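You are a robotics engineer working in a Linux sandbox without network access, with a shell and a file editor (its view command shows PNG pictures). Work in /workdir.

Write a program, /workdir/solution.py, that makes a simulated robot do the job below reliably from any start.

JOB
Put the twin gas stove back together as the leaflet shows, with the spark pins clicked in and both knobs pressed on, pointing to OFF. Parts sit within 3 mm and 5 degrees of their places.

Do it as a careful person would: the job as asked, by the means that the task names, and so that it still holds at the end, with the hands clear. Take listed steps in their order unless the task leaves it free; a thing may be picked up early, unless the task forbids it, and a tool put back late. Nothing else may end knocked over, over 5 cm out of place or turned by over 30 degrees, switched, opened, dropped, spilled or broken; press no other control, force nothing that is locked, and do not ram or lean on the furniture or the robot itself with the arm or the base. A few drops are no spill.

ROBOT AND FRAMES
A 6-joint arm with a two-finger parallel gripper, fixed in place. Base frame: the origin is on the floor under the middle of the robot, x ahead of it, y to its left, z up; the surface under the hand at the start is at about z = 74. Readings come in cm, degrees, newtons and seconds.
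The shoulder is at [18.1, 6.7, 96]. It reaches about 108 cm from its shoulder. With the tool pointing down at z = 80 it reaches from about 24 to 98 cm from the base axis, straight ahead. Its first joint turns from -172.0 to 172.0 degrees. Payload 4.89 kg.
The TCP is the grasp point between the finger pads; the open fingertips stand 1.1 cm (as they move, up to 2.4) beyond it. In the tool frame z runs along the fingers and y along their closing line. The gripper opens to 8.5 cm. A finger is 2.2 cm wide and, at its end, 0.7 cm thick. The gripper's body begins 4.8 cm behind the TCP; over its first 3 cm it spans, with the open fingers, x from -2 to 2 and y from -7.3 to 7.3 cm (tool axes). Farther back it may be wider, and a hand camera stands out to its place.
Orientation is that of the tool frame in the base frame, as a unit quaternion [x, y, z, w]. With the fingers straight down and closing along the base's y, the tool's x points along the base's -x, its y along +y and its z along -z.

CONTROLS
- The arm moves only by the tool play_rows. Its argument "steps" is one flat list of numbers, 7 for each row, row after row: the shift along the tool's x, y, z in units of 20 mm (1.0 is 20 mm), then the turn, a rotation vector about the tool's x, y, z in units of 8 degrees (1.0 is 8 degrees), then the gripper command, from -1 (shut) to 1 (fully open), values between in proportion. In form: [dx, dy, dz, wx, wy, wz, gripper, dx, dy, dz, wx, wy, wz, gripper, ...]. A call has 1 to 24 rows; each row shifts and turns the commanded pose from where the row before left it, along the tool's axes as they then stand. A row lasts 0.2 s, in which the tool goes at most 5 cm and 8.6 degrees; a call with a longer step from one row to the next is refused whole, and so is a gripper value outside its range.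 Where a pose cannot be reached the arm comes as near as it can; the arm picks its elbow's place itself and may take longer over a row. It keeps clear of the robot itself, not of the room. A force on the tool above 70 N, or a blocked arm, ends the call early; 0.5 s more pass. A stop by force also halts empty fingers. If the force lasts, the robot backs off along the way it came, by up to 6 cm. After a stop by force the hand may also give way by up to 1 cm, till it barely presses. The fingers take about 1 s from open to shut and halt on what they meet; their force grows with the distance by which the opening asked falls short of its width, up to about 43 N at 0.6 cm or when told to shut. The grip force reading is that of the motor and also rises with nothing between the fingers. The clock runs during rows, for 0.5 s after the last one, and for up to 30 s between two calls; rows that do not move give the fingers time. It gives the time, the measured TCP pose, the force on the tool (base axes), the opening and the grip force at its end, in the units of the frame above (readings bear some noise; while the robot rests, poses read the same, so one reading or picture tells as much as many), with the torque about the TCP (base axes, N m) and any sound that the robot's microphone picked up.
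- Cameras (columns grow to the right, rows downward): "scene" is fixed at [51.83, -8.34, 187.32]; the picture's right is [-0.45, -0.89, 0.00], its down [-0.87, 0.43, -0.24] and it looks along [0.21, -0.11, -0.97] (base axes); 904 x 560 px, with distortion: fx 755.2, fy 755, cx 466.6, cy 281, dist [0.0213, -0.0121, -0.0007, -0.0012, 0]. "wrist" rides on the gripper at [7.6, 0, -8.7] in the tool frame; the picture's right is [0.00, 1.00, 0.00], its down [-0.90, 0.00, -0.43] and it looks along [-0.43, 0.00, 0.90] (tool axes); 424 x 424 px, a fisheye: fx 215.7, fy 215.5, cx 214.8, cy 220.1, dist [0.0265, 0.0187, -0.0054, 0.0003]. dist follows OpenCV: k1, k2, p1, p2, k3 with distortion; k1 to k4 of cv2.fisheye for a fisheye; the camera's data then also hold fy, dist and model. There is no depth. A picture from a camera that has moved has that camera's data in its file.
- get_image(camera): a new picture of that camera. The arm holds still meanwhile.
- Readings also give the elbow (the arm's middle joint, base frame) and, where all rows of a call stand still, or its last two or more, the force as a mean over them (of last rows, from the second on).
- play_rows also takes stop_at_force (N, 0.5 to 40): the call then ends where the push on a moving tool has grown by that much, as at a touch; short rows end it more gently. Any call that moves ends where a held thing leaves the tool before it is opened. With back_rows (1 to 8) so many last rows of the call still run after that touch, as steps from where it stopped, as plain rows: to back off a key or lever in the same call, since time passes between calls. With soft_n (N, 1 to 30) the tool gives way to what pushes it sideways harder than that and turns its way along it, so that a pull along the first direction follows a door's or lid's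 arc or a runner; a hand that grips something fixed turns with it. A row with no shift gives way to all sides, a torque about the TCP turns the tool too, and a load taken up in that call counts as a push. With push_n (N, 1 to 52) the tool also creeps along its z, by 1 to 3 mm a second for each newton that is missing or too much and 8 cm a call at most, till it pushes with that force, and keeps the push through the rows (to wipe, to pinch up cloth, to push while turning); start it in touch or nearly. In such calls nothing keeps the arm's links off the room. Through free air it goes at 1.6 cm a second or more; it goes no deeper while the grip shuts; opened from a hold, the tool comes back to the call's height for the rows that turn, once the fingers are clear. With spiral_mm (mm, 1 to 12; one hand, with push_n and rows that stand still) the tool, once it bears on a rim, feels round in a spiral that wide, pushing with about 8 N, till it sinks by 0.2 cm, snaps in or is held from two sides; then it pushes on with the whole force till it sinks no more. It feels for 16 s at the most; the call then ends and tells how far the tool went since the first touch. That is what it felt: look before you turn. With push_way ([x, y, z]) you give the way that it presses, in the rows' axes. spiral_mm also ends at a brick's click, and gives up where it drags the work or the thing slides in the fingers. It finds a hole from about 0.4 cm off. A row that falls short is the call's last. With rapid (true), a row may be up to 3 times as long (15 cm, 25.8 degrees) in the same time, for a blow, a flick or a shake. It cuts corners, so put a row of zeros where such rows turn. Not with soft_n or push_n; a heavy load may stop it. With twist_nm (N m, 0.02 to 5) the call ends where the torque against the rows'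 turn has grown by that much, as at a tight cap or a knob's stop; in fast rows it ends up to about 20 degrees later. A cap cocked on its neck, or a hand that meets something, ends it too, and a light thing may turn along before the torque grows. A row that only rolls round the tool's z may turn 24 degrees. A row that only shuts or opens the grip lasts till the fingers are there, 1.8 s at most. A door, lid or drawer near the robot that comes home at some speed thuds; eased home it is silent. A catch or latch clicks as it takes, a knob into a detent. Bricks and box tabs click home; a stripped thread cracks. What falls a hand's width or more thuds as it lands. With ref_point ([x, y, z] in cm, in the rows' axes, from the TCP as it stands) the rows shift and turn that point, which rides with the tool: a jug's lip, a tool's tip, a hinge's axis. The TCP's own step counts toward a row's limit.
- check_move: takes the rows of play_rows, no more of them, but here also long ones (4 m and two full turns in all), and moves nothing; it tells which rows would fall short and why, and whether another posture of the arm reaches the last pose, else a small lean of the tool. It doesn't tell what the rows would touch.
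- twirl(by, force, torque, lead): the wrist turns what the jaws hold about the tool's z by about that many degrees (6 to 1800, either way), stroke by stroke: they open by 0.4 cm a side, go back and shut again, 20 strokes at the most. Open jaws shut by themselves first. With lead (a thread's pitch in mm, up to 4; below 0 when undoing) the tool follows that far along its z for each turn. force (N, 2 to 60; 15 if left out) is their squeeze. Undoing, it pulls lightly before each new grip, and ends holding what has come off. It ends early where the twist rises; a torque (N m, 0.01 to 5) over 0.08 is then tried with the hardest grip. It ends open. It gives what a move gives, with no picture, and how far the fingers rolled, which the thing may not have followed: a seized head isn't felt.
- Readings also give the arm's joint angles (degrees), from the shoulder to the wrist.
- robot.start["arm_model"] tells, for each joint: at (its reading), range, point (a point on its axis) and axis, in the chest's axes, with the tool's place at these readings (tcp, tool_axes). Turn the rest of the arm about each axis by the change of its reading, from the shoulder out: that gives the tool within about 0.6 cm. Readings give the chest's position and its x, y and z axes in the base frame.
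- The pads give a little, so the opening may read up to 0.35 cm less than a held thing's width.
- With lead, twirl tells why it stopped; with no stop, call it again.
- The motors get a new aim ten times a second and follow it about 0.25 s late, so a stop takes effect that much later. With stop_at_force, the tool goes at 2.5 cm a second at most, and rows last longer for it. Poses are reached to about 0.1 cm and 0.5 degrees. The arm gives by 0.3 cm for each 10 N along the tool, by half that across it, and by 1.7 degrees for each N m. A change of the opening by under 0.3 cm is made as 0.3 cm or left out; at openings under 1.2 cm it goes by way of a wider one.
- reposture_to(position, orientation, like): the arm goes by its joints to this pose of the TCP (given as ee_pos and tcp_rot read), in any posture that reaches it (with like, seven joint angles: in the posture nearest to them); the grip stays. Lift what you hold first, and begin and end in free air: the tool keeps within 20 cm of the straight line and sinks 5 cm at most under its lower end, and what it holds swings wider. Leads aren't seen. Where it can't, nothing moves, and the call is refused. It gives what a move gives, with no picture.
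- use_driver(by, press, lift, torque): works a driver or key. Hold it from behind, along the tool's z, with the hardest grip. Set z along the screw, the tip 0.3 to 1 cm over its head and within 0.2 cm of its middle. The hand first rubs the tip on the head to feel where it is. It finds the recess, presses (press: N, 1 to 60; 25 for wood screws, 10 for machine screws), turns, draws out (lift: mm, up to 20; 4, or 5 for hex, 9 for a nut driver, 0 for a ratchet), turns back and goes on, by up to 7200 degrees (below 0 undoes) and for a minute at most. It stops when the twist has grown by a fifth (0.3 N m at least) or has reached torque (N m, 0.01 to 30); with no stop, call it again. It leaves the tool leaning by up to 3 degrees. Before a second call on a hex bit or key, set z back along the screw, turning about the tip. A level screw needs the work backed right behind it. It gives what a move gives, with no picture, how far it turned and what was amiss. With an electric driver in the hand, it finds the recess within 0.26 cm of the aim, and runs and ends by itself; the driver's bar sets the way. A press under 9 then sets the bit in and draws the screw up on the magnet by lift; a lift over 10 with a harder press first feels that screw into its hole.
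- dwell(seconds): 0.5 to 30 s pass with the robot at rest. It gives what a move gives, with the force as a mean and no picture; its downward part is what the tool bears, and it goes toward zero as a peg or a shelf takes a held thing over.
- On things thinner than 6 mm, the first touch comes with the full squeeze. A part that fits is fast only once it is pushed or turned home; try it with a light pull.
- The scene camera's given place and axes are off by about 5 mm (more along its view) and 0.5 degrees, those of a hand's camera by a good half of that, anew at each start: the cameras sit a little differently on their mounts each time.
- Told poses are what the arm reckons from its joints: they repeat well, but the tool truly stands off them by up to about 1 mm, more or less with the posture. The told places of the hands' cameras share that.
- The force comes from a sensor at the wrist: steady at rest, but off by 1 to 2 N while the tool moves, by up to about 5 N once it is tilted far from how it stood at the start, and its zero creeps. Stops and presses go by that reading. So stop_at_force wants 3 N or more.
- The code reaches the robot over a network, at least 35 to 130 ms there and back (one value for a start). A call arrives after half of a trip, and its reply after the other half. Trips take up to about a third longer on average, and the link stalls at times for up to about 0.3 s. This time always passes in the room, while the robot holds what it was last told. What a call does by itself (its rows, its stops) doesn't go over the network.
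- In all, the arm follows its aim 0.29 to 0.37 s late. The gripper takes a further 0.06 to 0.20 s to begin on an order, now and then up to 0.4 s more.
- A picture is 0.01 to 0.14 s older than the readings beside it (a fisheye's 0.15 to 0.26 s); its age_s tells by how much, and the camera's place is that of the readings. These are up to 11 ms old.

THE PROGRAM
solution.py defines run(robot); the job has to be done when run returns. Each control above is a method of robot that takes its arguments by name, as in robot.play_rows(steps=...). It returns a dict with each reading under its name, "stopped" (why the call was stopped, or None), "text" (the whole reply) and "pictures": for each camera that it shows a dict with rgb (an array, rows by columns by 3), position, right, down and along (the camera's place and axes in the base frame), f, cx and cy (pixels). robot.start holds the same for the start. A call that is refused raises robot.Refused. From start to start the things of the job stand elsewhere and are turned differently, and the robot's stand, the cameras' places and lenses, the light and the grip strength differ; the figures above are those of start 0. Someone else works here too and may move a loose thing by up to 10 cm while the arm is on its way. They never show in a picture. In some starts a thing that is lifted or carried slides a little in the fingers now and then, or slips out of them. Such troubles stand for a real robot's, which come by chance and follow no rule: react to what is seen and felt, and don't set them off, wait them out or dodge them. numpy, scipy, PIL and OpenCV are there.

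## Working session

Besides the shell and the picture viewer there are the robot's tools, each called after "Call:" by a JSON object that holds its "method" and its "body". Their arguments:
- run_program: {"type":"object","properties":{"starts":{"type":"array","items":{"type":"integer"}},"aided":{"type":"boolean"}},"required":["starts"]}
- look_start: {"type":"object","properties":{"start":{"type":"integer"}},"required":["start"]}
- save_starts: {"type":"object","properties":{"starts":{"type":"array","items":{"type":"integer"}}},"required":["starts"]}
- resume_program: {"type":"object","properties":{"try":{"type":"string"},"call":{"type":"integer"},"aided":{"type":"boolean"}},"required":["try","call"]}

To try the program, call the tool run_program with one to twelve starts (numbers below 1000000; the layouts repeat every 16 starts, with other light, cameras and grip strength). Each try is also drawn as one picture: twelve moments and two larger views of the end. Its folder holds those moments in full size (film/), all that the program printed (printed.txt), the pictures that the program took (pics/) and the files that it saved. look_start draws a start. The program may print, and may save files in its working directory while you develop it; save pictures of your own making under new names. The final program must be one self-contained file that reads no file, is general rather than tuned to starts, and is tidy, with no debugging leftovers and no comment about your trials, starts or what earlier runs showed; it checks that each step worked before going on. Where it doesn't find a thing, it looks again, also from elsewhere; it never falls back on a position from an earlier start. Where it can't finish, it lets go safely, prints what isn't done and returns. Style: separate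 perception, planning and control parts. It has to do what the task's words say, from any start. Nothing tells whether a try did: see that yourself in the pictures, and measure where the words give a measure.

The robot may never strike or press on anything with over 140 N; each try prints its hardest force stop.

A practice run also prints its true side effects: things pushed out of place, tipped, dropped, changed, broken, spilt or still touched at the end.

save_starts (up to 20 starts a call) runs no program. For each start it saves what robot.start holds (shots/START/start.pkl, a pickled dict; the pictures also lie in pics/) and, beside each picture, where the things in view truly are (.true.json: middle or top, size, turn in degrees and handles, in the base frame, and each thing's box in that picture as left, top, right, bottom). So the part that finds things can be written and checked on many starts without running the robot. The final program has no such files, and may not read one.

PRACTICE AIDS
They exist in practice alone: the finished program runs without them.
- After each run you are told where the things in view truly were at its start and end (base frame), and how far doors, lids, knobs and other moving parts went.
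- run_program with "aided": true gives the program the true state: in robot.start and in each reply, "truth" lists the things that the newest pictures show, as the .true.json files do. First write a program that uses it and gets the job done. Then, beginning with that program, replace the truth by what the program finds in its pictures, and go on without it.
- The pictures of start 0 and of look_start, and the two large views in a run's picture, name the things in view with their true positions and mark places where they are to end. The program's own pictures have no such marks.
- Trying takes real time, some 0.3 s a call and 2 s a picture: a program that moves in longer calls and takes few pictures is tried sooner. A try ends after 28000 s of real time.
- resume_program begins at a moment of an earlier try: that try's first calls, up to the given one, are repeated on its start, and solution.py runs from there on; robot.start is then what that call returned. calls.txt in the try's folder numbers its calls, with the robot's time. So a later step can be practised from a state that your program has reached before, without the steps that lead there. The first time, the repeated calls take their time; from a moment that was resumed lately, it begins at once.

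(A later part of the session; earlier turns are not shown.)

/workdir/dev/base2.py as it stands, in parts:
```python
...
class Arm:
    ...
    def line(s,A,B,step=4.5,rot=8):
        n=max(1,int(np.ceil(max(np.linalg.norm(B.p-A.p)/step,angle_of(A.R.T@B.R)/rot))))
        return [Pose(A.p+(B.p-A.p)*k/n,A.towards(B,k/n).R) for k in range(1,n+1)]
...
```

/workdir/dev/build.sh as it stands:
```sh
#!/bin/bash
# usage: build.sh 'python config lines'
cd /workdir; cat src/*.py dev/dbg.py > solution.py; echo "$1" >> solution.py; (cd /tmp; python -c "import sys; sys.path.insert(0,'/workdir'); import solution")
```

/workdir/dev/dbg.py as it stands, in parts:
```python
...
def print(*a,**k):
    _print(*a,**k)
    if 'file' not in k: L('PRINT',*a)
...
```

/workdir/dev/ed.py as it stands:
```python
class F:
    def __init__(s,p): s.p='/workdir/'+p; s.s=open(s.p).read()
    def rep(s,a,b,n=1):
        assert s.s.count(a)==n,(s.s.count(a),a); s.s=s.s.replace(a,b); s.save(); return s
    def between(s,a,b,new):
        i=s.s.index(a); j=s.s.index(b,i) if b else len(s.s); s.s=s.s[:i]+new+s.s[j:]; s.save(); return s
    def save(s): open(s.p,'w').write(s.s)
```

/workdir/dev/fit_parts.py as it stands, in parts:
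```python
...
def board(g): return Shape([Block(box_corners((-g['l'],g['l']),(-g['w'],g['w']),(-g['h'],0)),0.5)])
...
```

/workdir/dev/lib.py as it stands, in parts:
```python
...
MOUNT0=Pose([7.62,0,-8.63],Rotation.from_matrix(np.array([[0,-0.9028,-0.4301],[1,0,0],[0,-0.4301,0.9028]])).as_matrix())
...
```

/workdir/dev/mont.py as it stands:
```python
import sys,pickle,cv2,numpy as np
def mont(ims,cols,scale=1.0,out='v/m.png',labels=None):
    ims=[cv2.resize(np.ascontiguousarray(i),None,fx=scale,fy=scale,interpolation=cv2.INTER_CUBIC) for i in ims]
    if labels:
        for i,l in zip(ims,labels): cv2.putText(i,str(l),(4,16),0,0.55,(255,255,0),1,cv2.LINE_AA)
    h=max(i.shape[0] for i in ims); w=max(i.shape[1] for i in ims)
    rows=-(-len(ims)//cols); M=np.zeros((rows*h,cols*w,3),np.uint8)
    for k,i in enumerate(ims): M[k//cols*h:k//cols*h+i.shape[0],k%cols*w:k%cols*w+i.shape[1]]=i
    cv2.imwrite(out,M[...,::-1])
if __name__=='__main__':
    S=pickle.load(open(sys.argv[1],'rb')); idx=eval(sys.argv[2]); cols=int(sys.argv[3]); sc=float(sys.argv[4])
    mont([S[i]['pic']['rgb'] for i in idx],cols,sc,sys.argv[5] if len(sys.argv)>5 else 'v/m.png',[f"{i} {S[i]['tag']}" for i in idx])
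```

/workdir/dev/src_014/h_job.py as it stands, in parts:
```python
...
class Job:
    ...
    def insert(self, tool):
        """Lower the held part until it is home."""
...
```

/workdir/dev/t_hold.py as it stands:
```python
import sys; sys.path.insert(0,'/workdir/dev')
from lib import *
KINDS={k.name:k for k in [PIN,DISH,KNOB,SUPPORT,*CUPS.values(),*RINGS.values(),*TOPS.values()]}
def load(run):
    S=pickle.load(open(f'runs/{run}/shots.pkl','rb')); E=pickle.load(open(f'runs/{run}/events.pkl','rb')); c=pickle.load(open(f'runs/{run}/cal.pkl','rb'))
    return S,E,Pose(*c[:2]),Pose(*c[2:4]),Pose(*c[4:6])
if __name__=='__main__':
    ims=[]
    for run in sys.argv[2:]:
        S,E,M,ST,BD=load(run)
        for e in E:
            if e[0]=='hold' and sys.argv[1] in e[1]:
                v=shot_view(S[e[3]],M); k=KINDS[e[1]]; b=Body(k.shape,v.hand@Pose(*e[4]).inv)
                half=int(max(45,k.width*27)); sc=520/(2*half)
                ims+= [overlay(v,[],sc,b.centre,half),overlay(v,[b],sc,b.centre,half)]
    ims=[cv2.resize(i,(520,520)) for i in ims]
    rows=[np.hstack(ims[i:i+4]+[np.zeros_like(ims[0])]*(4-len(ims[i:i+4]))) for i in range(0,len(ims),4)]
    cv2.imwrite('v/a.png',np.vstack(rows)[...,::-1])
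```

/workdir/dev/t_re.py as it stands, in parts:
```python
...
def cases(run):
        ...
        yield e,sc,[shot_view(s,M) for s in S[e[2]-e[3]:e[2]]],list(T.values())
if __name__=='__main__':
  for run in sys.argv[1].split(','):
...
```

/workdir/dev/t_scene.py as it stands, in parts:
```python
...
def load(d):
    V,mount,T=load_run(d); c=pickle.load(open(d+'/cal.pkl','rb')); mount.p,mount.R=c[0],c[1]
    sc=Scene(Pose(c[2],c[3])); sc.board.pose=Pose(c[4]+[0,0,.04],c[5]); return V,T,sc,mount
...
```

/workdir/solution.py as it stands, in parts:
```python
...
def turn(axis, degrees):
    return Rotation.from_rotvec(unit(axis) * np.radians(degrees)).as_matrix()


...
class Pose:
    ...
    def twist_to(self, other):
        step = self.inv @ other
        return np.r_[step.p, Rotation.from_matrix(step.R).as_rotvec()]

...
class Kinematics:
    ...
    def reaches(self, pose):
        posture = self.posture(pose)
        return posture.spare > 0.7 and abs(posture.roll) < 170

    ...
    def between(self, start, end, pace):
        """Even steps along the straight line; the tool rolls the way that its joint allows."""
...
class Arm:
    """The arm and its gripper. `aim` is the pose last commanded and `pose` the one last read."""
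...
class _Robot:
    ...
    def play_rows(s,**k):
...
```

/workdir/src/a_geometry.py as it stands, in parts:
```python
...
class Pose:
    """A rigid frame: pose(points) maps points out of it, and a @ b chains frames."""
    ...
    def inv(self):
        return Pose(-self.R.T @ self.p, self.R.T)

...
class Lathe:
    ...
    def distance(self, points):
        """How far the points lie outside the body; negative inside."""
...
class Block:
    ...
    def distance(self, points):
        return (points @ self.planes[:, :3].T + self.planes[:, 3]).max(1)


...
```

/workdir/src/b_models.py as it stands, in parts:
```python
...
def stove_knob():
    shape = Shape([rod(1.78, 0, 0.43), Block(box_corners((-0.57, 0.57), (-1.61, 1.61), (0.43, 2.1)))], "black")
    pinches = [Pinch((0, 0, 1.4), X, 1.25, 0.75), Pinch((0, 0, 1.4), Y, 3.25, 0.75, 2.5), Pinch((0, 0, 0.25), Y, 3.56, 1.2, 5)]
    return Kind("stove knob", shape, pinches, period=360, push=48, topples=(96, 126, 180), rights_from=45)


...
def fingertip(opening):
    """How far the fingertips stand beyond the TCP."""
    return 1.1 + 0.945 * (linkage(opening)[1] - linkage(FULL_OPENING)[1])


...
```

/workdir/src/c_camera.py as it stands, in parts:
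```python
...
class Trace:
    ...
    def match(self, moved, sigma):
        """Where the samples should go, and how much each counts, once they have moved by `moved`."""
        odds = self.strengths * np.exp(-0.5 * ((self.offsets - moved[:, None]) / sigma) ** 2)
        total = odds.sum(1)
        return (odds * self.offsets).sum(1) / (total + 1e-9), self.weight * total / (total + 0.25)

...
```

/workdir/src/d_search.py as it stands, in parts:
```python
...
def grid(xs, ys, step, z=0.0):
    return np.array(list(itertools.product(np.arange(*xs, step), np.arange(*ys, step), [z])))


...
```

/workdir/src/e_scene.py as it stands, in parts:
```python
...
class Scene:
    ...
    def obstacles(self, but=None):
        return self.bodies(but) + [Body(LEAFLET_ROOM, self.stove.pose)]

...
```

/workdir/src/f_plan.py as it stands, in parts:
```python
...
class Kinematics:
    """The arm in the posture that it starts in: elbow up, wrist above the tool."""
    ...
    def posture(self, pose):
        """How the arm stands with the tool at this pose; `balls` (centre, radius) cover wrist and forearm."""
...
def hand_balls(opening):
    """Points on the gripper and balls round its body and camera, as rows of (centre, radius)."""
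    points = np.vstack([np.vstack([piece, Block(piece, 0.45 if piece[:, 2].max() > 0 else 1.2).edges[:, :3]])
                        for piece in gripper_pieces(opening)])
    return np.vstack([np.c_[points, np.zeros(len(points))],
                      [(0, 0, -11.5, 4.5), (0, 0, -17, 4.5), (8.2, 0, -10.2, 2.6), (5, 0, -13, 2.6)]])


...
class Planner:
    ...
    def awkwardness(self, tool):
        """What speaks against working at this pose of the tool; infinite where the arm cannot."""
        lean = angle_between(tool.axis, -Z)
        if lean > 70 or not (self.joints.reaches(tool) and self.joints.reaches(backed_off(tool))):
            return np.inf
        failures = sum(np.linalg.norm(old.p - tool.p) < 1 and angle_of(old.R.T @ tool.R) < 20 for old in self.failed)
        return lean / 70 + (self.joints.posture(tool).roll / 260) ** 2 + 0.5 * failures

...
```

```bash
cd /workdir; awk '/ sight /{c++; if(c<=1)print; next} /set_opening|search None|fit_stove|search 1 of/{next} {c=0; print}' runs/020_start56/log.txt | sed 's/spark //g; s/stove knob/knob/g; s/burner //g; s/  */ /g' | cut -c1-175 | sed -n '3,75p'
```

```text
[ 33 66s] plan ==== pin at [ -2.23 -11.01 1.88] ptilt 0 lean 0 depth 0.72 open 3.0 tooltilt 0 roll -20 w 0.8 goal tilt 0 tool 0 (0.9s)
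[ 35 90s] review pin 0.43 d 10 moved [-0.03 0.03 -0. ] truth-est [-0.07 0.08 0. ] tilt 0 yaw -135.0
[ 39 98s] review pin 0.59 d 2 moved [ 0. -0.03 0. ] truth-est [-0.11 0.03 0. ] tilt 0 yaw -135.0
[ 41 102s] in hand [-0.14 0.03 -0.02] tilt 1 exp 0 dyaw 0 w 0.76
[ 43 105s] DEV DROP pin row 1 at [ 70.69 -10.37 88.53]
[ 43 105s] PRINT pin on the left: the arm was stopped on its way (dev drop)
[ 44 107s] IN HAND CHANGED [ 9.61 2.39 15.4 ] tilt 14 exp 0 dyaw 8 w 0.0
[ 52 126s] review pin 0.44 d 23 moved [ 0.08 0.05 -0. ] truth-est [0.02 0.05 0. ] tilt 0 yaw -135.0
[ 52 126s] sight pin 0.61 [ 2.21 -10.99 1.89] tilt 0 truth-est [-0.08 0. -0.01] tilt 0 yaw -135.0
[ 52 126s] plan ==== pin at [ -2.3 -10.62 2.39] ptilt 8 lean 0 depth 0.72 open 3.0 tooltilt 8 roll -8 w 0.8 goal tilt 0 tool 0 (0.7s)
[ 54 142s] review pin 0.43 d 9 moved [ 0.14 -0.05 0. ] truth-est [ 0.03 -0.16 0.29] tilt 14 yaw -138.0
[ 58 150s] review pin 0.46 d 2 moved [ 0.09 -0.02 0. ] truth-est [ 0.08 -0.23 0.29] tilt 14 yaw -138.0
[ 60 154s] in hand [ 0.22 0.04 -0.22] tilt 14 exp 8 dyaw -168 w 0.8
[ 62 161s] rows 22 {'stop_at_force': 4} p [ 83.18 -16.22 86.21] F [-0.1 -0.1 0.5] w 0.8 39.8 stopped in row 16: the force on the tool changed by as much as was asked; the comm
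[ 62 161s] touch [ 0. -0.04 0.63] 
[ 63 164s] IN HAND CHANGED [ 0.29 0.07 -0.3 ] tilt 14 exp 0 dyaw -175 w 0.76
[ 63 164s] rows 10 {'push_n': 28, 'soft_n': 2} p [ 83.39 -16.27 86.07] F [ 2.3 0. 27.8] w 0.76 39.7 
[ 64 166s] rows 8 {'push_n': 1, 'soft_n': 1} p [ 83.32 -16.27 86.07] F [-0.7 0. 0.2] w 0.76 40.2 
[ 65 181s] rows 10 {'push_n': 10, 'spiral_mm': 4} p [ 83.8 -16.52 85.61] F [-0.1 0.3 1.9] w 0.76 39.8 stopped in row 10: it sank and bears again, or is held from two sides; th
[ 66 183s] rows 10 {'push_n': 28, 'soft_n': 2} p [ 83.83 -16.57 85.56] F [ 0.4 -1.6 28.6] w 0.76 39.5 
[ 67 186s] rows 8 {'push_n': 1, 'soft_n': 1} p [ 83.84 -16.56 85.59] F [ 0.4 -0.2 0.8] w 0.76 39.7 
[ 69 189s] cross_grasp dot -0.02 lean 0 (0.5s)
[ 80 214s] PRINT pin on the left: the pin did not click
[ 90 237s] sight pin 0.81 [-10.68 16.26 6.16] tilt 90 truth-est [-0.06 -0.05 0.02] tilt 90 yaw -22.0
[ 90 237s] plan NONE (4.3s)
[ 90 237s] plan ==== pin at [-10.68 16.26 6.16] ptilt 90 lean 105 depth 0.22 open 2.0 tooltilt 15 roll -87 w 0.8 goal tilt 90 tool 15 (3.6s)
[ 96 268s] review pin 0.49 d 3 moved [-0. 0.02 0. ] truth-est [-0.06 -0.05 0.02] tilt 90 yaw -22.0
[ 98 272s] in hand [-0.1 0.07 -0.06] tilt 90 exp 90 dyaw 2 w 0.76
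[100 282s] rows 22 {'stop_at_force': 4} p [ 52.15 -39.81 77.93] F [-0.4 -0.5 0.3] w 0.76 39.7 stopped in row 20: the force on the tool changed by as much as was asked; the com
[100 282s] touch [-0.1 0.04 0.01] 
[110 304s] sight pin 0.73 [27.91 7.49 0.38] tilt 90 truth-est [-0.09 -0.03 -0. ] tilt 90 yaw -119.0
[110 304s] plan ==== pin at [ 2.21 -11.08 1.87] ptilt 0 lean 0 depth 0.72 open 3.0 tooltilt 0 roll 6 w 0.8 goal tilt 0 tool 0 (0.7s)
[112 322s] review pin 0.52 d 9 moved [-0.39 0.2 -0. ] truth-est [-0.21 0.5 0. ] tilt 0 yaw -135.0
[116 330s] review pin 0.61 d 2 moved [ 0.44 -0.2 0. ] truth-est [-0.05 0.05 0. ] tilt 0 yaw -135.0
[118 334s] in hand [-0.03 0.06 -0.02] tilt 1 exp 0 dyaw 0 w 0.76
[120 341s] rows 22 {'stop_at_force': 4} p [ 82.65 -15.91 86.3 ] F [-0.6 0.5 1.3] w 0.76 39.0 stopped in row 15: the force on the tool changed by as much as was asked; the comm
[120 341s] touch [-0.02 0.08 0.67] 
[121 343s] rows 10 {'push_n': 28, 'soft_n': 2} p [ 82.59 -15.92 85.54] F [-1. 0.9 27.5] w 0.76 39.7 snap
[122 346s] rows 8 {'push_n': 1, 'soft_n': 1} p [ 82.64 -15.94 85.56] F [ 0. -1.2 1.1] w 0.76 39.8 
[124 349s] cross_grasp dot -0.00 lean 0 (0.5s)
[131 367s] plan ==== pin at [27.91 7.49 0.38] ptilt 90 lean 35 depth 0.22 open 3.0 tooltilt 55 roll 157 w 0.8 goal tilt 0 tool 35 (0.8s)
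[136 380s] rows 17 {'stop_at_force': 6} p [ 51.28 -39.3 79.59] F [ 1.5 -1.2 2.8] w 3.04 0.0 stopped in row 12: the force on the tool changed by as much as was asked; the comma
[136 380s] PRINT pin on the right: the fingers met something on their way to the pin
[145 401s] sight pin 0.77 [27.91 7.48 0.41] tilt 92 truth-est [-0.08 -0.02 -0.03] tilt 90 yaw -119.0
[145 401s] plan ==== pin at [27.91 7.48 0.41] ptilt 92 lean 35 depth 0.22 open 2.0 tooltilt 57 roll 157 w 0.8 goal tilt 0 tool 35 (1.0s)
[151 426s] rows 17 {'stop_at_force': 6} p [ 51.32 -39.33 79.67] F [ 1.6 -1.7 3.1] w 1.99 0.0 stopped in row 12: the force on the tool changed by as much as was asked; the comm
[151 426s] PRINT pin on the right: the fingers met something on their way to the pin
[160 447s] sight pin 0.76 [27.91 7.48 0.37] tilt 90 truth-est [-0.09 -0.02 0.01] tilt 90 yaw -119.0
[160 447s] plan ==== pin at [27.91 7.48 0.37] ptilt 90 lean 35 depth 0.22 open 3.0 tooltilt 55 roll 157 w 0.8 goal tilt 0 tool 35 (1.8s)
[166 474s] rows 17 {'stop_at_force': 6} p [ 51.31 -39.3 79.61] F [ 1.7 -1.5 2.9] w 3.04 0.1 stopped in row 12: the force on the tool changed by as much as was asked; the comma
[166 474s] PRINT pin on the right: the fingers met something on their way to the pin
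[175 495s] sight pin 0.72 [27.89 7.49 0.43] tilt 91 truth-est [-0.07 -0.03 -0.05] tilt 90 yaw -119.0
[175 495s] plan ==== pin at [27.89 7.49 0.43] ptilt 91 lean 55 depth 0.22 open 3.0 tooltilt 36 roll -27 w 0.8 goal tilt 0 tool 55 (1.6s)
[181 520s] review pin 0.46 d 3 moved [-0.18 0.09 -0. ] truth-est [-0.19 0.34 -0.05] tilt 90 yaw -119.0
[183 524s] in hand [-0.34 0.06 0.39] tilt 90 exp 90 dyaw 2 w 0.76
[185 532s] rows 22 {'stop_at_force': 4} p [ 70.18 -29.66 85.32] F [-2.2 -0.7 -1.2] w 0.76 40.2 stopped in row 13: the force on the tool changed by as much as was asked; the co
[185 532s] touch [-0.04 0.04 0.97] 
[186 535s] rows 10 {'push_n': 28, 'soft_n': 2} p [ 70.37 -29.59 84.54] F [-0.9 0.2 25.6] w 0.76 40.0 snap
[187 537s] rows 8 {'push_n': 1, 'soft_n': 1} p [ 70.24 -29.68 84.69] F [-3.4 -0.9 3. ] w 0.76 39.8 
[189 541s] cross_grasp dot 0.00 lean 0 (0.5s)
[196 558s] plan ==== knob at [ -8.19 -10.49 1.01] ptilt 0 lean 0 depth 0.75 open 3.5 tooltilt 0 roll 30 w 1.25 goal tilt 0 tool 0 (0.2s)
[202 571s] review knob 0.53 d 2 moved [ 0.05 -0.01 -0. ] truth-est [-0.03 -0.04 0.06] tilt 0 yaw -135.0
[205 576s] DEV DROP knob row 2 at [65.86 -2.03 85.19]
[205 576s] PRINT knob on the left: the arm was stopped on its way (dev drop)
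[206 578s] in hand [ 0.07 -0.04 13.98] tilt 0 exp 0 dyaw 1 w 0.0
[214 596s] sight knob 0.66 [ -8.14 -10.52 0.97] tilt 0 truth-est [-0.13 0.01 0.1 ] tilt 0 yaw -134.0
[214 596s] plan ==== knob at [ -8.14 -10.52 0.97] ptilt 0 lean 0 depth 0.75 open 3.5 tooltilt 0 roll 29 w 1.25 goal tilt 0 tool 0 (0.2s)
[220 621s] review knob 0.47 d 2 moved [0.04 0.01 0. ] truth-est [-0.04 0. 0.1 ] tilt 0 yaw -134.0
[222 625s] in hand [ 0.06 0.01 -0.06] tilt 0 exp 0 dyaw 0 w 1.27
[224 632s] rows 22 {'stop_at_force': 4} p [ 68.68 -11.18 84.32] F [0.2 0. 0.8] w 1.27 39.8 stopped in row 19: the force on the tool changed by as much as was asked; the comman
[224 632s] touch [-0.03 -0.02 0.06] 
[225 635s] rows 10 {'push_n': 48, 'soft_n': 2} p [ 68.69 -11.16 84.2 ] F [-0.5 1.4 48.9] w 1.27 39.6 snap
[226 638s] rows 8 {'push_n': 1, 'soft_n': 1} p [ 68.69 -11.16 84.21] F [ 0. -0.5 0.8] w 1.27 39.3 
```

```bash
cd /workdir; cat > dev/t_q.py <<'E'
import sys; sys.path.insert(0,'/workdir/dev')
from t_re import *
J=Kinematics(pickle.load(open('shots/5/start.pkl','rb'))); pl=Planner(J,MOUNT0)
run='020_start56'; tl=pickle.load(open(f'runs/{run}/tl.pkl','rb')); r=[t for t in tl if t[0]==136][0]; T=Pose(r[2],Rotation.from_quat(r[3]).as_matrix())
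e,sc,V,_=[c for c in cases(run)][3]; B=sc.board.pose; print(B.inv(T.p),B.R.T@T.R)
balls=pl.balls(T,3.0)
for o in sc.obstacles():
    d=o.shape.distance(o.pose.inv(balls[:,:3]))-balls[:,3]; k=d.argmin()
    if d[k]<4: print(getattr(getattr(o,'kind',None),'name',len(o.shape.solids)),B.inv(o.centre).round(1),d[k].round(2),T.inv(balls[k,:3]),balls[k,3])
E
python dev/t_q.py
```

```text
[28.41  5.61  4.47] [[-0.16  0.96 -0.22]
 [ 0.56  0.28  0.78]
 [ 0.82  0.   -0.58]]
18 [0.6 6.1 3.6] 3.32 [ 0.7  -6.88 -7.04] 0.0
2 [0.  0.  0.1] 2.21 [-1.1  -2.18  2.35] 0.0
1 [  0.    0.  -50.5] 3.31 [-1.1  -2.18  2.35] 0.0
pan support [39.5  7.4  3. ] 0.19 [-1.4   5.58 -4.3 ] 0.0
small burner cup [24.5 -2.9  1.4] 2.9 [-1.4  -5.06 -3.2 ] 0.0
```

```bash
cd /workdir; python - <<'E'
import sys; sys.path.insert(0,'dev')
from ed import F
f=F('src/f_plan.py')
f.rep('+ 0.5 * failures','+ 1.2 * failures')
f.rep('''    return np.vstack([np.c_[points, np.zeros(len(points))],
                      [(0, 0, -11.5''','''    return np.vstack([np.c_[points, 0.35 * (points[:, 2] < fingertip(opening) - 4.0)],
                      [(0, 0, -11.5''')
f.rep('"""Points on the gripper and balls round its body and camera, as rows of (centre, radius)."""','"""Points on the fingers and balls round the gripper\'s body and camera, as rows of (centre, radius)."""')
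E
(python dev/t_plan.py 0 2 > /tmp/a.txt 2>&1 & python dev/t_plan.py 1 2 > /tmp/b.txt 2>&1; wait; cat /tmp/a.txt /tmp/b.txt | cut -c1-200|grep -c NONE;  cat /tmp/a.txt /tmp/b.txt | grep -o "[a-z]* lean [2-9][0-9] [^|]*"); dev/build.sh 'DROPS=[(k,1,14) for k in ("dish","cup","ring","top","support")]; ATTEMPTS=6; SEED=1'
```

```text
0
support lean 45 tool 45/45 spare 0.9 pc 0 d 1.30
support lean 55 tool 50/55 spare 1.3 pc 0.9 d 1.30
support lean 25 tool 18/25 spare 3.8 pc 0 d 1.30
support lean 35 tool 30/35 spare 1.8 pc 0.35 d 1.30
```

Call:
{"method": "run_program", "body": {"starts": [57,58,59], "aided": true}}

```text
start 57: the program ran to its end; ended at 1869 s after 745 calls; force stops 0; side effects: none; picture: runs/021_start57/film.png
truly, at the start (base frame, cm): drip dish middle [92.2, 6.5, 75.7], turned -37.0 degrees; large burner cup middle [85.2, -5.3, 76.5], turned -135.0 degrees; large flame ring middle [78.8, -0.4, 75.9], turned -135.0 degrees; large burner top middle [71.1, -3.3, 75.9], turned 153.0 degrees; pan support middle [103.5, -10.3, 78.2], turned -81.0 degrees; drip dish middle [35.3, -43.3, 75.7], turned 52.0 degrees; small burner cup middle [51.6, -41.0, 76.5], turned -135.0 degrees; small flame ring middle [48.6, -22.8, 75.5], turned -157.0 degrees; small burner top middle [61.3, -10.3, 75.4], turned 56.0 degrees; pan support middle [49.6, -57.7, 78.2], turned -32.0 degrees; spark pin middle [64.8, -16.5, 77.0], turned -135.0 degrees; stove knob middle [69.4, -12.6, 76.2], turned -135.0 degrees; spark pin middle [61.7, -19.6, 77.0], turned -135.0 degrees; stove knob middle [56.6, -15.1, 75.9], turned 143.0 degrees
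truly, at the end (base frame, cm): drip dish middle [84.2, -24.0, 81.5], turned -37.0 degrees; large burner cup middle [84.1, -24.1, 82.9], turned 142.0 degrees; large flame ring middle [84.2, -24.1, 84.6], turned -164.0 degrees; large burner top middle [84.1, -24.1, 85.7], turned 150.0 degrees; pan support middle [93.0, -15.0, 82.3], turned -53.0 degrees; drip dish middle [69.3, -39.0, 81.5], turned 83.0 degrees; small burner cup middle [69.3, -38.9, 82.9], turned -52.0 degrees; small flame ring middle [69.3, -38.9, 84.6], turned -148.0 degrees; small burner top middle [69.3, -39.0, 85.7], turned 32.0 degrees; pan support middle [84.1, -24.1, 84.0], turned 46.0 degrees; stove knob middle [72.3, -21.7, 82.3], turned -135.0 degrees; spark pin middle [71.9, -41.5, 83.3], turned -146.0 degrees; stove knob middle [66.9, -27.0, 82.3], turned -135.0 degrees; twin stove middle [74.9, -30.4, 78.7], turned -135.0 degrees; gas stove board middle [71.1, -25.8, 75.2], turned -135.0 degrees; gas stove leaflet middle [77.6, -63.7, 87.3], turned -132.0 degrees
drip dish on the left: the arm was stopped on its way (dev drop)
drip dish on the right: the arm was stopped on its way (dev drop)
drip dish on the right: the drip dish is not between the fingers
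large burner cup on the left: the arm was stopped on its way (dev drop)
small burner cup on the right: the arm was stopped on its way (dev drop)
large flame ring on the left: the arm was stopped on its way (dev drop)
small flame ring on the right: the arm was stopped on its way (dev drop)
large burner top on the left: the arm was stopped on its way (dev drop)
small burner top on the right: the arm was stopped on its way (dev drop)
stove knob on the left: the arm did not get to where it was sent
pan support on the left: the arm was stopped on its way (dev drop)
pan support on the right: the arm was stopped on its way (dev drop)
pan support on the right: no loose pan support was found
pan support on the right: no loose pan support was found
pan support on the right: no loose pan support was found
pan support on the right: no loose pan support was found
pan support on the right: no loose pan support was found
SKIP gave up on the pan support on the right
The stove is back together.
calls 745 pics 263 cpu 310

start 58: the program ran to its end; ended at 294 s after 134 calls; force stops 0; side effects: none; picture: runs/021_start58/film.png
truly, at the start (base frame, cm): drip dish middle [77.5, 21.3, 75.6], turned 172.0 degrees; large burner cup middle [74.0, 3.7, 76.5], turned -37.0 degrees; large flame ring middle [69.0, 10.9, 75.9], turned -138.0 degrees; large burner top middle [60.5, -0.4, 75.9], turned -135.0 degrees; pan support middle [93.5, -0.5, 78.1], turned -105.0 degrees; drip dish middle [19.8, -37.5, 75.7], turned 168.0 degrees; small burner cup middle [37.5, -33.9, 76.5], turned -135.0 degrees; small flame ring middle [29.6, -22.7, 75.9], turned -89.0 degrees; small burner top middle [34.9, -26.8, 75.9], turned -42.0 degrees; pan support middle [38.3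, -48.9, 78.2], turned -135.0 degrees; stove knob middle [75.8, -4.0, 76.2], turned 122.0 degrees; stove knob middle [45.1, -6.8, 76.2], turned 8.0 degrees; twin stove middle [60.8, -23.3, 78.7], turned -135.0 degrees
truly, at the end (base frame, cm): drip dish middle [70.0, -17.0, 81.5], turned 157.0 degrees; large burner cup middle [74.0, 3.7, 76.5], turned -37.0 degrees; large flame ring middle [69.0, 10.9, 75.9], turned -138.0 degrees; large burner top middle [60.5, -0.4, 75.9], turned -135.0 degrees; pan support middle [93.6, -0.5, 78.1], turned -105.0 degrees; drip dish middle [19.3, -37.2, 75.7], turned 170.0 degrees; small burner cup middle [37.5, -33.9, 76.5], turned -135.0 degrees; small flame ring middle [29.6, -22.7, 75.9], turned -89.0 degrees; small burner top middle [34.9, -26.8, 75.9], turned -42.0 degrees; pan support middle [38.3, -48.9, 78.2], turned -135.0 degrees; spark pin middle [72.6, -19.6, 83.3], turned -165.0 degrees; stove knob middle [75.8, -4.0, 76.2], turned 122.0 degrees; spark pin middle [57.8, -34.5, 83.3], turned -155.0 degrees; stove knob middle [45.1, -6.8, 76.2], turned 8.0 degrees; twin stove middle [60.8, -23.3, 78.7], turned -135.0 degrees; gas stove board middle [56.9, -18.7, 75.2], turned -135.0 degrees
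drip dish on the left: the arm was stopped on its way (dev drop)
drip dish on the right: the arm was stopped on its way (dev drop)
drip dish on the right: the arm did not get to where it was sent
drip dish on the right: the arm did not get to where it was sent
drip dish on the right: the arm did not get to where it was sent
Stopped: the arm did not get to where it was sent.
Not done: drip dish on the right, large burner cup on the left, small burner cup on the right, large flame ring on the left, small flame ring on the right, large burner top on the left, small burner top on the right, stove knob on the left, stove knob on the right, pan support on the left, pan support on the right
calls 134 pics 36 cpu 33

start 59: the program ran to its end; ended at 1213 s after 517 calls; force stops 0; side effects: none; picture: runs/021_start59/film.png
truly, at the start (base frame, cm): drip dish middle [81.6, -0.9, 75.7], turned -47.0 degrees; large burner cup middle [78.1, -12.4, 76.5], turned -135.0 degrees; large flame ring middle [71.8, -7.4, 75.9], turned -135.0 degrees; large burner top middle [62.0, -9.6, 75.5], turned -116.0 degrees; pan support middle [97.4, -18.7, 78.2], turned 163.0 degrees; drip dish middle [30.5, -53.6, 75.7], turned -149.0 degrees; small burner cup middle [44.5, -48.1, 76.5], turned -135.0 degrees; small flame ring middle [33.7, -37.8, 75.5], turned -89.0 degrees; small burner top middle [43.6, -35.4, 75.9], turned -168.0 degrees; pan support middle [45.4, -63.1, 78.2], turned -135.0 degrees; spark pin middle [57.8, -23.6, 77.0], turned -135.0 degrees; stove knob middle [56.2, -17.5, 76.2], turned 110.0 degrees; spark pin middle [54.7, -26.7, 77.0], turned -135.0 degrees; stove knob middle [50.3, -24.3, 76.2], turned -95.0 degrees; twin stove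 middle [67.9, -37.5, 78.7], turned -135.0 degrees; gas stove board middle [64.0, -32.9, 75.2], turned -135.0 degrees
truly, at the end (base frame, cm): drip dish middle [77.1, -31.1, 81.5], turned -107.0 degrees; large burner cup middle [77.1, -31.2, 82.9], turned -78.0 degrees; large flame ring middle [77.1, -31.2, 84.6], turned -144.0 degrees; large burner top middle [77.1, -31.2, 85.7], turned -118.0 degrees; pan support middle [77.1, -31.2, 84.0], turned -135.0 degrees; drip dish middle [62.2, -46.0, 81.5], turned -145.0 degrees; small burner cup middle [62.2, -46.0, 82.9], turned -59.0 degrees; small flame ring middle [62.3, -46.0, 84.6], turned -91.0 degrees; small burner top middle [62.2, -46.0, 85.7], turned -144.0 degrees; pan support middle [62.3, -46.0, 84.0], turned -135.0 degrees; spark pin middle [79.7, -33.7, 83.3], turned -170.0 degrees; stove knob middle [65.2, -28.7, 82.3], turned -135.0 degrees; spark pin middle [64.8, -48.6, 83.3], turned -133.0 degrees; stove knob middle [59.8, -34.1, 82.3], turned -135.0 degrees; twin stove middle [67.9, -37.5, 78.7], turned -135.0 degrees; gas stove board middle [64.0, -32.9, 75.2], turned -135.0 degrees
spark pin on the right: the spark pin is not between the fingers
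drip dish on the left: the arm was stopped on its way (dev drop)
drip dish on the right: the arm was stopped on its way (dev drop)
large burner cup on the left: the arm was stopped on its way (dev drop)
small burner cup on the right: the arm was stopped on its way (dev drop)
large flame ring on the left: the arm was stopped on its way (dev drop)
small flame ring on the right: the arm was stopped on its way (dev drop)
large burner top on the left: the arm was stopped on its way (dev drop)
small burner top on the right: the arm was stopped on its way (dev drop)
stove knob on the right: the arm did not get to where it was sent
pan support on the left: the arm was stopped on its way (dev drop)
pan support on the right: the arm was stopped on its way (dev drop)
The stove is back together.
calls 517 pics 156 cpu 172
```

```bash
cd /workdir; for s in 57 58 59; do echo == $s; grep -B7 -m2 "did not get" runs/021_start$s/log.txt | grep -v "sight\|set_opening" | sed 's/  */ /g' | cut -c1-170; done; tail -22 runs/021_start58/calls.txt | cut -c1-260
```

```text
== 57
[373 912s] in hand [ 0.06 -0.05 -0.01] tilt 0 exp 0 dyaw -78 w 3.96
[375 916s] hold small burner top 0.76 slid [-0.01 0.01 -0.01] [-0. 0. -0.] tilt 0.1 truth-est [ 0.04 -0.06 0. ] tilt 0 yaw 32.0
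[376 921s] rows 22 {'stop_at_force': 4} p [ 69.4 -39.02 87.8 ] F [-0.1 -0.3 1.2] w 3.96 40.7 stopped in row 21: the force on the tool changed by as much as was asked; the
[376 921s] touch [-0.01 -0.05 -0.07] 
[382 930s] seated small burner top 2 0.76 off [ 0.04 0. -0.05] tilt 3.1 yaw 0.1 | vs seat truth-est [ 0.09 0.03 -0.02] tilt 0 yaw 32.0
[382 930s] plan ==== stove knob at [ -8.24 -10.42 1.03] ptilt 0 lean 0 depth 0.75 open 3.5 tooltilt 0 roll 22 w 1.25 goal tilt 0 tool 0 (0.2s)
[387 940s] PRINT stove knob on the left: the arm did not get to where it was sent
== 58
[104 240s] touch [ 0.09 -0. -0.16] 
[110 249s] seated drip dish 2 0.63 off [0.08 0. 0.01] tilt 0.3 yaw 0.0 | vs seat truth-est [-0.05 -0.01 -0.01] tilt 0 yaw 157.0
[110 249s] plan ==== drip dish at [ 39.48 -12.93 0.65] ptilt 0 lean 6 depth 0.42 open 2.8 tooltilt 6 roll 8 w 0.62 goal tilt 0 tool 6 (1.2s)
[119 268s] DEV DROP drip dish row 2 at [ 13.27 -34.89 85.01]
[119 268s] PRINT drip dish on the right: the arm was stopped on its way (dev drop)
[120 270s] in hand [ 0.01 -0.41 13.95] tilt 0 exp 0 dyaw 86 w 0.0
[126 283s] PRINT drip dish on the right: the arm did not get to where it was sent
[128 285s] PRINT drip dish on the right: the arm did not get to where it was sent
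== 59
[388 916s] in hand [ 0.06 0.02 -0.07] tilt 0 exp 0 dyaw -0 w 1.29
[390 926s] rows 22 {'stop_at_force': 4} p [ 65.18 -28.74 84.38] F [-1.4 0.8 0.9] w 1.29 49.5 stopped in row 20: the force on the tool changed by as much as was asked; the
[390 926s] touch [ 0.03 -0.04 0.08] 
[391 928s] rows 10 {'push_n': 48, 'soft_n': 2} p [ 65.16 -28.71 84.22] F [-1.1 0.1 48.1] w 1.29 49.8 snap
[392 931s] rows 8 {'push_n': 1, 'soft_n': 1} p [ 65.16 -28.71 84.22] F [-1.9 -0.3 0.7] w 1.29 50.4 
[398 940s] seated stove knob 2 0.71 off [ 0. -0. 0.02] tilt 0.1 yaw -0.4 | vs seat truth-est [-0.04 -0.02 -0. ] tilt 0 yaw -135.0
[398 940s] plan ==== stove knob at [ 3.62 -15.82 1.05] ptilt 0 lean 0 depth 0.75 open 3.5 tooltilt 0 roll -39 w 1.25 goal tilt 0 tool 0 (0.2s)
[403 948s] PRINT stove knob on the right: the arm did not get to where it was sent
113 257.7 s play_rows
114 259.0 s play_rows
115 263.1 s play_rows
116 263.1 s get_image
117 264.6 s play_rows
118 266.5 s play_rows
119 267.9 s play_rows
120 269.9 s play_rows
121 274.8 s play_rows
122 274.9 s get_image
123 278.9 s play_rows
124 279.0 s get_image
125 281.9 s play_rows
126 282.7 s play_rows
127 284.4 s play_rows
128 285.3 s play_rows
129 286.3 s play_rows
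130 287.2 s play_rows
131 288.2 s play_rows
132 289.1 s play_rows
133 293.6 s play_rows
134 293.6 s get_image
```

```bash
cd /workdir; cat > dev/t_q.py <<'E'
import sys; sys.path.insert(0,'/workdir/dev')
from t_re import *
J=Kinematics(pickle.load(open('shots/5/start.pkl','rb')))
for run,a,b in (('021_start57',381,388),('021_start58',118,131),('021_start59',397,404)):
    tl=pickle.load(open(f'runs/{run}/tl.pkl','rb')); print(run)
    for r in tl:
        if a<=r[0]<=b: T=Pose(r[2],Rotation.from_quat(r[3]).as_matrix()); P=J.posture(T); print(r[0],r[1],T.p,T.axis,f'roll {P.roll:.0f} swing {P.swing:.0f} spare {P.spare:.1f} w {r[4]}')
E
python dev/t_q.py; python -c "
import pickle; s=pickle.load(open('shots/5/start.pkl','rb')); print(s['arm_model'])" | cut -c1-900
```

```text
021_start57
381 930.5 [ 67.43 -41.3   96.96] [-0.1  -0.14 -0.99] roll 84 swing -41 spare 14.0 w 8.51
383 935.3 [ 69.54 -12.65  85.14] [ 0.   -0.01 -1.  ] roll 22 swing -23 spare 26.7 w 8.51
385 937.4 [ 69.54 -12.65  85.14] [ 0.   -0.01 -1.  ] roll 22 swing -23 spare 26.7 w 3.43
386 938.8 [ 69.47 -12.61  85.13] [-0. -0. -1.] roll 22 swing -23 spare 26.6 w 3.43
387 940.2 [ 69.47 -12.61  85.14] [ 0.    0.01 -1.  ] roll 22 swing -23 spare 26.7 w 3.43
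388 942.4 [ 69.41 -12.56  92.15] [ 0.    0.01 -1.  ] roll 22 swing -23 spare 24.7 w 3.43
021_start58
120 269.9 [ 12.62 -34.62  91.91] [ 0.09 -0.03 -0.99] roll 6 swing -106 spare 7.2 w 0.0
121 274.8 [ 14.03 -34.62  88.78] [-0.34 -0.   -0.94] roll 95 swing -85 spare 8.2 w 8.51
123 278.9 [ 14.89 -25.05 101.08] [-0.08 -0.42 -0.9 ] roll -1 swing -101 spare 1.0 w 8.51
125 281.9 [ 13.34 -32.85  91.52] [ 0.23 -0.19 -0.95] roll -76 swing -115 spare 1.3 w 8.51
126 282.7 [ 13.34 -32.84  91.53] [ 0.23 -0.19 -0.95] roll -76 swing -115 spare 1.3 w 8.51
127 284.4 [ 13.34 -32.82  97.13] [ 0.23 -0.19 -0.95] roll -76 swing -115 spare 5.8 w 8.51
128 285.3 [ 13.33 -32.8   97.84] [ 0.23 -0.19 -0.95] roll -76 swing -115 spare 6.4 w 8.51
129 286.3 [ 13.34 -32.8   99.18] [ 0.23 -0.19 -0.95] roll -76 swing -115 spare 7.6 w 8.51
130 287.2 [ 13.33 -32.81  99.92] [ 0.23 -0.19 -0.95] roll -76 swing -115 spare 8.2 w 8.51
131 288.2 [ 13.35 -32.74 102.05] [ 0.23 -0.19 -0.95] roll -76 swing -115 spare 10.1 w 8.51
021_start59
397 940.3 [ 67.36 -26.63  93.19] [ 0.14  0.11 -0.98] roll -79 swing -39 spare 24.2 w 8.47
399 944.0 [ 50.22 -24.27  85.25] [-0.  0. -1.] roll -40 swing -44 spare 19.0 w 8.47
401 945.8 [ 50.22 -24.27  85.25] [-0.  0. -1.] roll -40 swing -44 spare 19.0 w 3.44
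402 947.2 [ 50.31 -24.23  85.25] [-0.  0. -1.] roll -39 swing -44 spare 19.0 w 3.44
403 948.5 [ 50.25 -24.32  85.14] [ 0.   -0.01 -1.  ] roll -39 swing -44 spare 18.8 w 3.44
404 950.6 [ 50.23 -24.29  92.2 ] [ 0.   -0.01 -1.  ] roll -39 swing -44 spare 21.6 w 3.44
{'at': [6.69, 1.04, 0.0, 94.17, 95.15, 90.03, 6.71], 'range': [[-170.0, 170.0], [-95.0, 112.0], [0.0, 0.0], [2.0, 164.0], [-66.0, 273.0], [-170.0, 170.0], [-175.0, 175.0]], 'point': [[6.0, 0.0, 0.0], [4.39, 13.71, 0.0], [4.39, 13.71, 0.0], [6.68, 0.78, 42.49], [45.45, 5.33, 38.94], [43.97, 17.95, 38.94], [53.9, 19.1, 28.93]], 'axis': [[0.0, 0.0, 1.0], [-0.1165, 0.9932, 0.0], [0.0, 0.0, 0.0], [-0.1165, 0.9932, 0.0], [0.1165, -0.9932, 0.0], [-0.9932, -0.1165, 0.001], [-0.0009, -0.0007, -1.0]], 'slides': [False, False, False, False, False, False, False], 'tcp': [53.88, 19.09, 14.72], 'tool_axes': [[-1.0, 0.0003, 0.0009], [0.0003, 1.0, -0.0007], [-0.0009, -0.0007, -1.0]]}
```

```bash
cd /workdir; cp solution.py /tmp/sol_keep.py; cat src/a_geometry.py > solution.py; cat >> solution.py <<'E'
def run(robot):
    s=robot.start; T=Pose(s['ee_pos'],Rotation.from_quat(s['tcp_rot']).as_matrix()); print(s['text'][:900])
    up=list(T.R.T@Z*0.75)+[0,0,0,1]
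    print(robot.check_move(steps=[float(x) for x in up*8])['text'][:1200])
    r=robot.play_rows(steps=[float(x) for x in up*8]); print(r['stopped'],r['text'][:900])
E
```

```text
(no output)
```

Call:
{"method": "resume_program", "body": {"try": "021_start58", "call": 126}}

```text
start 58: the program ran to its end; ended at 284 s after 2 calls; force stops 0; side effects: none; picture: runs/022_start58/film.png
truly, at the start (base frame, cm): drip dish middle [77.5, 21.3, 75.6], turned 172.0 degrees; large burner cup middle [74.0, 3.7, 76.5], turned -37.0 degrees; large flame ring middle [69.0, 10.9, 75.9], turned -138.0 degrees; large burner top middle [60.5, -0.4, 75.9], turned -135.0 degrees; pan support middle [93.5, -0.5, 78.1], turned -105.0 degrees; drip dish middle [19.8, -37.5, 75.7], turned 168.0 degrees; small burner cup middle [37.5, -33.9, 76.5], turned -135.0 degrees; small flame ring middle [29.6, -22.7, 75.9], turned -89.0 degrees; small burner top middle [34.9, -26.8, 75.9], turned -42.0 degrees; pan support middle [38.3, -48.9, 78.2], turned -135.0 degrees; stove knob middle [75.8, -4.0, 76.2], turned 122.0 degrees; stove knob middle [45.1, -6.8, 76.2], turned 8.0 degrees; twin stove middle [60.8, -23.3, 78.7], turned -135.0 degrees
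truly, at the end (base frame, cm): drip dish middle [70.0, -17.0, 81.5], turned 157.0 degrees; large burner cup middle [74.0, 3.7, 76.5], turned -37.0 degrees; large flame ring middle [69.0, 10.9, 75.9], turned -138.0 degrees; large burner top middle [60.5, -0.4, 75.9], turned -135.0 degrees; pan support middle [93.6, -0.5, 78.1], turned -105.0 degrees; drip dish middle [19.3, -37.2, 75.7], turned 170.0 degrees; small burner cup middle [37.5, -33.9, 76.5], turned -135.0 degrees; small flame ring middle [29.6, -22.7, 75.9], turned -89.0 degrees; small burner top middle [34.9, -26.8, 75.9], turned -42.0 degrees; pan support middle [38.3, -48.9, 78.2], turned -135.0 degrees; spark pin middle [72.6, -19.6, 83.3], turned -165.0 degrees; stove knob middle [75.8, -4.0, 76.2], turned 122.0 degrees; spark pin middle [57.8, -34.5, 83.3], turned -155.0 degrees; stove knob middle [45.1, -6.8, 76.2], turned 8.0 degrees
time: 282.7
ee_pos: [13.34, -32.82, 91.54]
tcp_rot: [0.324, 0.934, -0.051, 0.143]
contact_force: [-1.4, 0.1, 1.1]
wrist_torque: [0.04, -0.14, 0.03]
opening: 8.51
gripper_force: 0.0
joint angles: [-114.8, -25.7, 0.0, 147.1, 125.7, 73.1, -76.0]
elbow: [14.4, 16.49, 134.3]
out of reach, approached as far as the arm can: row 1 (row 1: the arm would meet the robot's body; short by 1.2 cm and 6.0 degrees)
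joints allow a turn about the tool's z of: [250.0, -90.0]
chest position: [-0.01, 0.02, 96.0]
chest axes: [[1.0, 0.0, 0.0], [0.0, 1.0, 0.0], [0.0, 0.0, 1.0]]
would fall short: row 5, 6, 8 (row 5: the arm would meet the robot's body; short by 1.5 cm and 0.0 degrees; no clear posture reaches the last pose from here; it does with the tool turned by [-11.0, 9.0, -5.0] degrees about the base axes)
None time: 284.4
ee_pos: [13.34, -32.83, 97.49]
tcp_rot: [0.324, 0.934, -0.051, 0.143]
contact_force: [-1.4, -0.5, -0.1]
wrist_torque: [0.07, -0.2, 0.02]
opening: 8.51
gripper_force: 0.0
joint angles: [-114.8, -31.5, 0.0, 139.9, 112.8, 73.1, -76.0]
elbow: [16.01, 19.91, 132.21]
out of reach, approached as far as the arm can: row 5 (row 5: the arm would meet the robot's body; short by 1.5 cm and 0.0 degrees)
joints allow a turn about the tool's z of: [0.0, -90.0]
chest position: [-0.01, 0.02, 96.0]
chest axes: [[1.0, 0.0, 0.0], [0.0, 1.0, 0.0], [0.0, 0.0, 1.0]]
```

```bash
cd /workdir; cat src/*.py > solution.py; cat >> solution.py <<'E'
import pickle
def run(robot):
    arm=Arm(robot); rng=np.random.default_rng(0); out=[]; J=arm.joints
    while len(out)<1300:
        a=rng.uniform(-85,85); r=rng.uniform(22,52); p=np.r_[r*turn(Z,a)[:2,0],rng.uniform(76,112)]
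        R=turn(turn(Z,rng.uniform(0,360))[:,0],50*rng.uniform()**1.2)@turn(Z,rng.uniform(0,360))@turn(Y,180); T=Pose(p,R)
        if not J.reaches(T): continue
        rows=J.between(arm.pose,T,1e3); rows=[rows[(len(rows)*k)//4-1] for k in (1,2,3,4)] if len(rows)>=4 else rows; steps=[]; prev=arm.pose
        for q in rows: tw=prev.twist_to(q); steps+=[*tw[:3]/2,*np.degrees(tw[3:])/8,1]; prev=q
        out.append((p,R,len(rows),robot.check_move(steps=[float(x) for x in steps])['text']))
    pickle.dump((out,{k:v for k,v in robot.start.items() if k!='pictures'}),open('probe.pkl','wb'))
    for o in out[:6]: print(o[3][:200])
E
```

```text
(no output)
```

Call:
{"method": "run_program", "body": {"starts": [58], "aided": true}}

```text
start 58: the program ran to its end; ended at 80 s after 1300 calls; force stops 0; side effects: none; picture: runs/023_start58/film.png
truly, at the start (base frame, cm): drip dish middle [77.5, 21.3, 75.6], turned 172.0 degrees; large burner cup middle [74.0, 3.7, 76.5], turned -37.0 degrees; large flame ring middle [69.0, 10.9, 75.9], turned -138.0 degrees; large burner top middle [60.5, -0.4, 75.9], turned -135.0 degrees; pan support middle [93.5, -0.5, 78.1], turned -105.0 degrees; drip dish middle [19.8, -37.5, 75.7], turned 168.0 degrees; small burner cup middle [37.5, -33.9, 76.5], turned -135.0 degrees; small flame ring middle [29.6, -22.7, 75.9], turned -89.0 degrees; small burner top middle [34.9, -26.8, 75.9], turned -42.0 degrees; pan support middle [38.3, -48.9, 78.2], turned -135.0 degrees; stove knob middle [75.8, -4.0, 76.2], turned 122.0 degrees; stove knob middle [45.1, -6.8, 76.2], turned 8.0 degrees; twin stove middle [60.8, -23.3, 78.7], turned -135.0 degrees
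truly, at the end (base frame, cm): drip dish middle [77.5, 21.3, 75.6], turned 172.0 degrees; large burner cup middle [74.0, 3.7, 76.5], turned -37.0 degrees; large flame ring middle [69.0, 10.9, 75.9], turned -138.0 degrees; large burner top middle [60.5, -0.4, 75.9], turned -135.0 degrees; pan support middle [93.5, -0.5, 78.1], turned -105.0 degrees; drip dish middle [19.8, -37.5, 75.7], turned 168.0 degrees; small burner cup middle [37.5, -33.9, 76.5], turned -135.0 degrees; small flame ring middle [29.6, -22.7, 75.9], turned -89.0 degrees; small burner top middle [34.9, -26.8, 75.9], turned -42.0 degrees; pan support middle [38.3, -48.9, 78.2], turned -135.0 degrees; stove knob middle [75.8, -4.0, 76.2], turned 122.0 degrees; stove knob middle [45.1, -6.8, 76.2], turned 8.0 degrees; twin stove middle [60.8, -23.3, 78.7], turned -135.0 degrees
every row is in reach
would fall short: row 4 (row 4: the arm would meet the robot's body; short by 15.4 cm and 40.0 degrees; no clear posture reaches the last pose from here; it does with the tool turned by [-12.0, -5.0, 
every row is in reach
every row is in reach
every row is in reach
every row is in reach
```

```bash
cd /workdir; cat > dev/t_body.py <<'E'
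import sys; sys.path.insert(0,'/workdir/dev')
from lib import *
import re
out,start=pickle.load(open('runs/023_start58/probe.pkl','rb')); J=Kinematics(start); print(J.shoulder,J.offset,J.upper_arm,J.forearm,J.wrist_step,J.tool_length)
why=collections.Counter(); D=[]
for p,R,n,t in out:
    m=re.match(r'would fall short: row ([\d, ]+) \(row (\d+): ([^;]*)',t); bad=bool(m) and str(n) in m.group(1).split(', ')
    why[(m.group(3) if m else t[:30],bad)]+=1; D.append((Pose(p,R),bad,m and m.group(3)))
print(why)
Y_=np.array([d[1] for d in D]); B=np.array([J.posture(d[0]).balls for d in D]); P=np.array([d[0].p for d in D]); C=np.array([d[0]((8.2,0,-10.2)) for d in D])
if __name__=='__main__':
  import matplotlib; matplotlib.use('Agg'); import matplotlib.pyplot as plt
  fig,ax=plt.subplots(2,3,figsize=(13,8.5))
  for a,(nm,Q) in zip(ax.T,(('wrist',B[:,0]),('knuckle',B[:,1]),('forearm end',B[:,3]))):
    a[0].scatter(Q[:,0],Q[:,1],c=np.where(Y_,'r','g'),s=6); a[0].set_title(nm); a[0].set_aspect(1); a[0].grid()
    a[1].scatter(np.hypot(Q[:,0],Q[:,1]),Q[:,2],c=np.where(Y_,'r','g'),s=6); a[1].grid()
  plt.tight_layout(); plt.savefig('v/a.png',dpi=80)
E
rm -f v/a.png; python dev/t_body.py
```

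```text
[ 5.99  0.02 96.  ] 13.399820999999996 42.502425880060365 39.19457558301438 10.005910999999996 24.20295800000001
Counter({('every row is in reach', False): 948, ("the arm would meet the robot's body", True): 287, ("the arm can't take that pose from this posture", True): 36, ('joint 6 at its end (1 is at the shoulder)', True): 29})Traceback (most recent call last):
  File "/workdir/dev/t_body.py", line 12, in <module>
    import matplotlib; matplotlib.use('Agg'); import matplotlib.pyplot as plt
    ^^^^^^^^^^^^^^^^^
ModuleNotFoundError: No module named 'matplotlib'
```

View /workdir/v/a.png

```text
The path /workdir/v/a.png does not exist. Please provide a valid path.
```

```bash
cd /workdir; python - <<'E'
s=open('dev/t_body.py').read(); s=s[:s.index("if __name__")]+'''COL={None:(0,160,0),"the arm would meet the robot's body":(0,0,255),"the arm can't take that pose from this posture":(255,0,0)}
def panel(U,V,u0,v0,title,k=4):
    im=np.full((420,340,3),255,np.uint8)
    for g in range(-100,200,10):
        cv2.line(im,(int((g-u0)*k),0),(int((g-u0)*k),420),(220,220,220) if g else (0,0,0)); cv2.line(im,(0,int((v0-g)*k)),(340,int((v0-g)*k)),(220,220,220) if g not in(0,100) else (0,0,0))
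    for u,v,d in zip(U,V,D): cv2.circle(im,(int((u-u0)*k),int((v0-v)*k)),2,COL.get(d[2] if d[1] else None,(200,0,200)),-1)
    cv2.putText(im,title,(4,14),0,.5,(0,0,0)); return im
if __name__=='__main__':
    S=(('wrist',B[:,0]),('knuckle',B[:,1]),('forearm end',B[:,3]))
    cv2.imwrite('v/a.png',np.vstack([np.hstack([panel(Q[:,0],Q[:,1],-20,52,n) for n,Q in S]),np.hstack([panel(np.hypot(Q[:,0],Q[:,1]),Q[:,2],-5,170,n+' r,z') for n,Q in S])]))
'''; open('dev/t_body.py','w').write(s)
E
python dev/t_body.py >/dev/null
```

```text
(no output)
```

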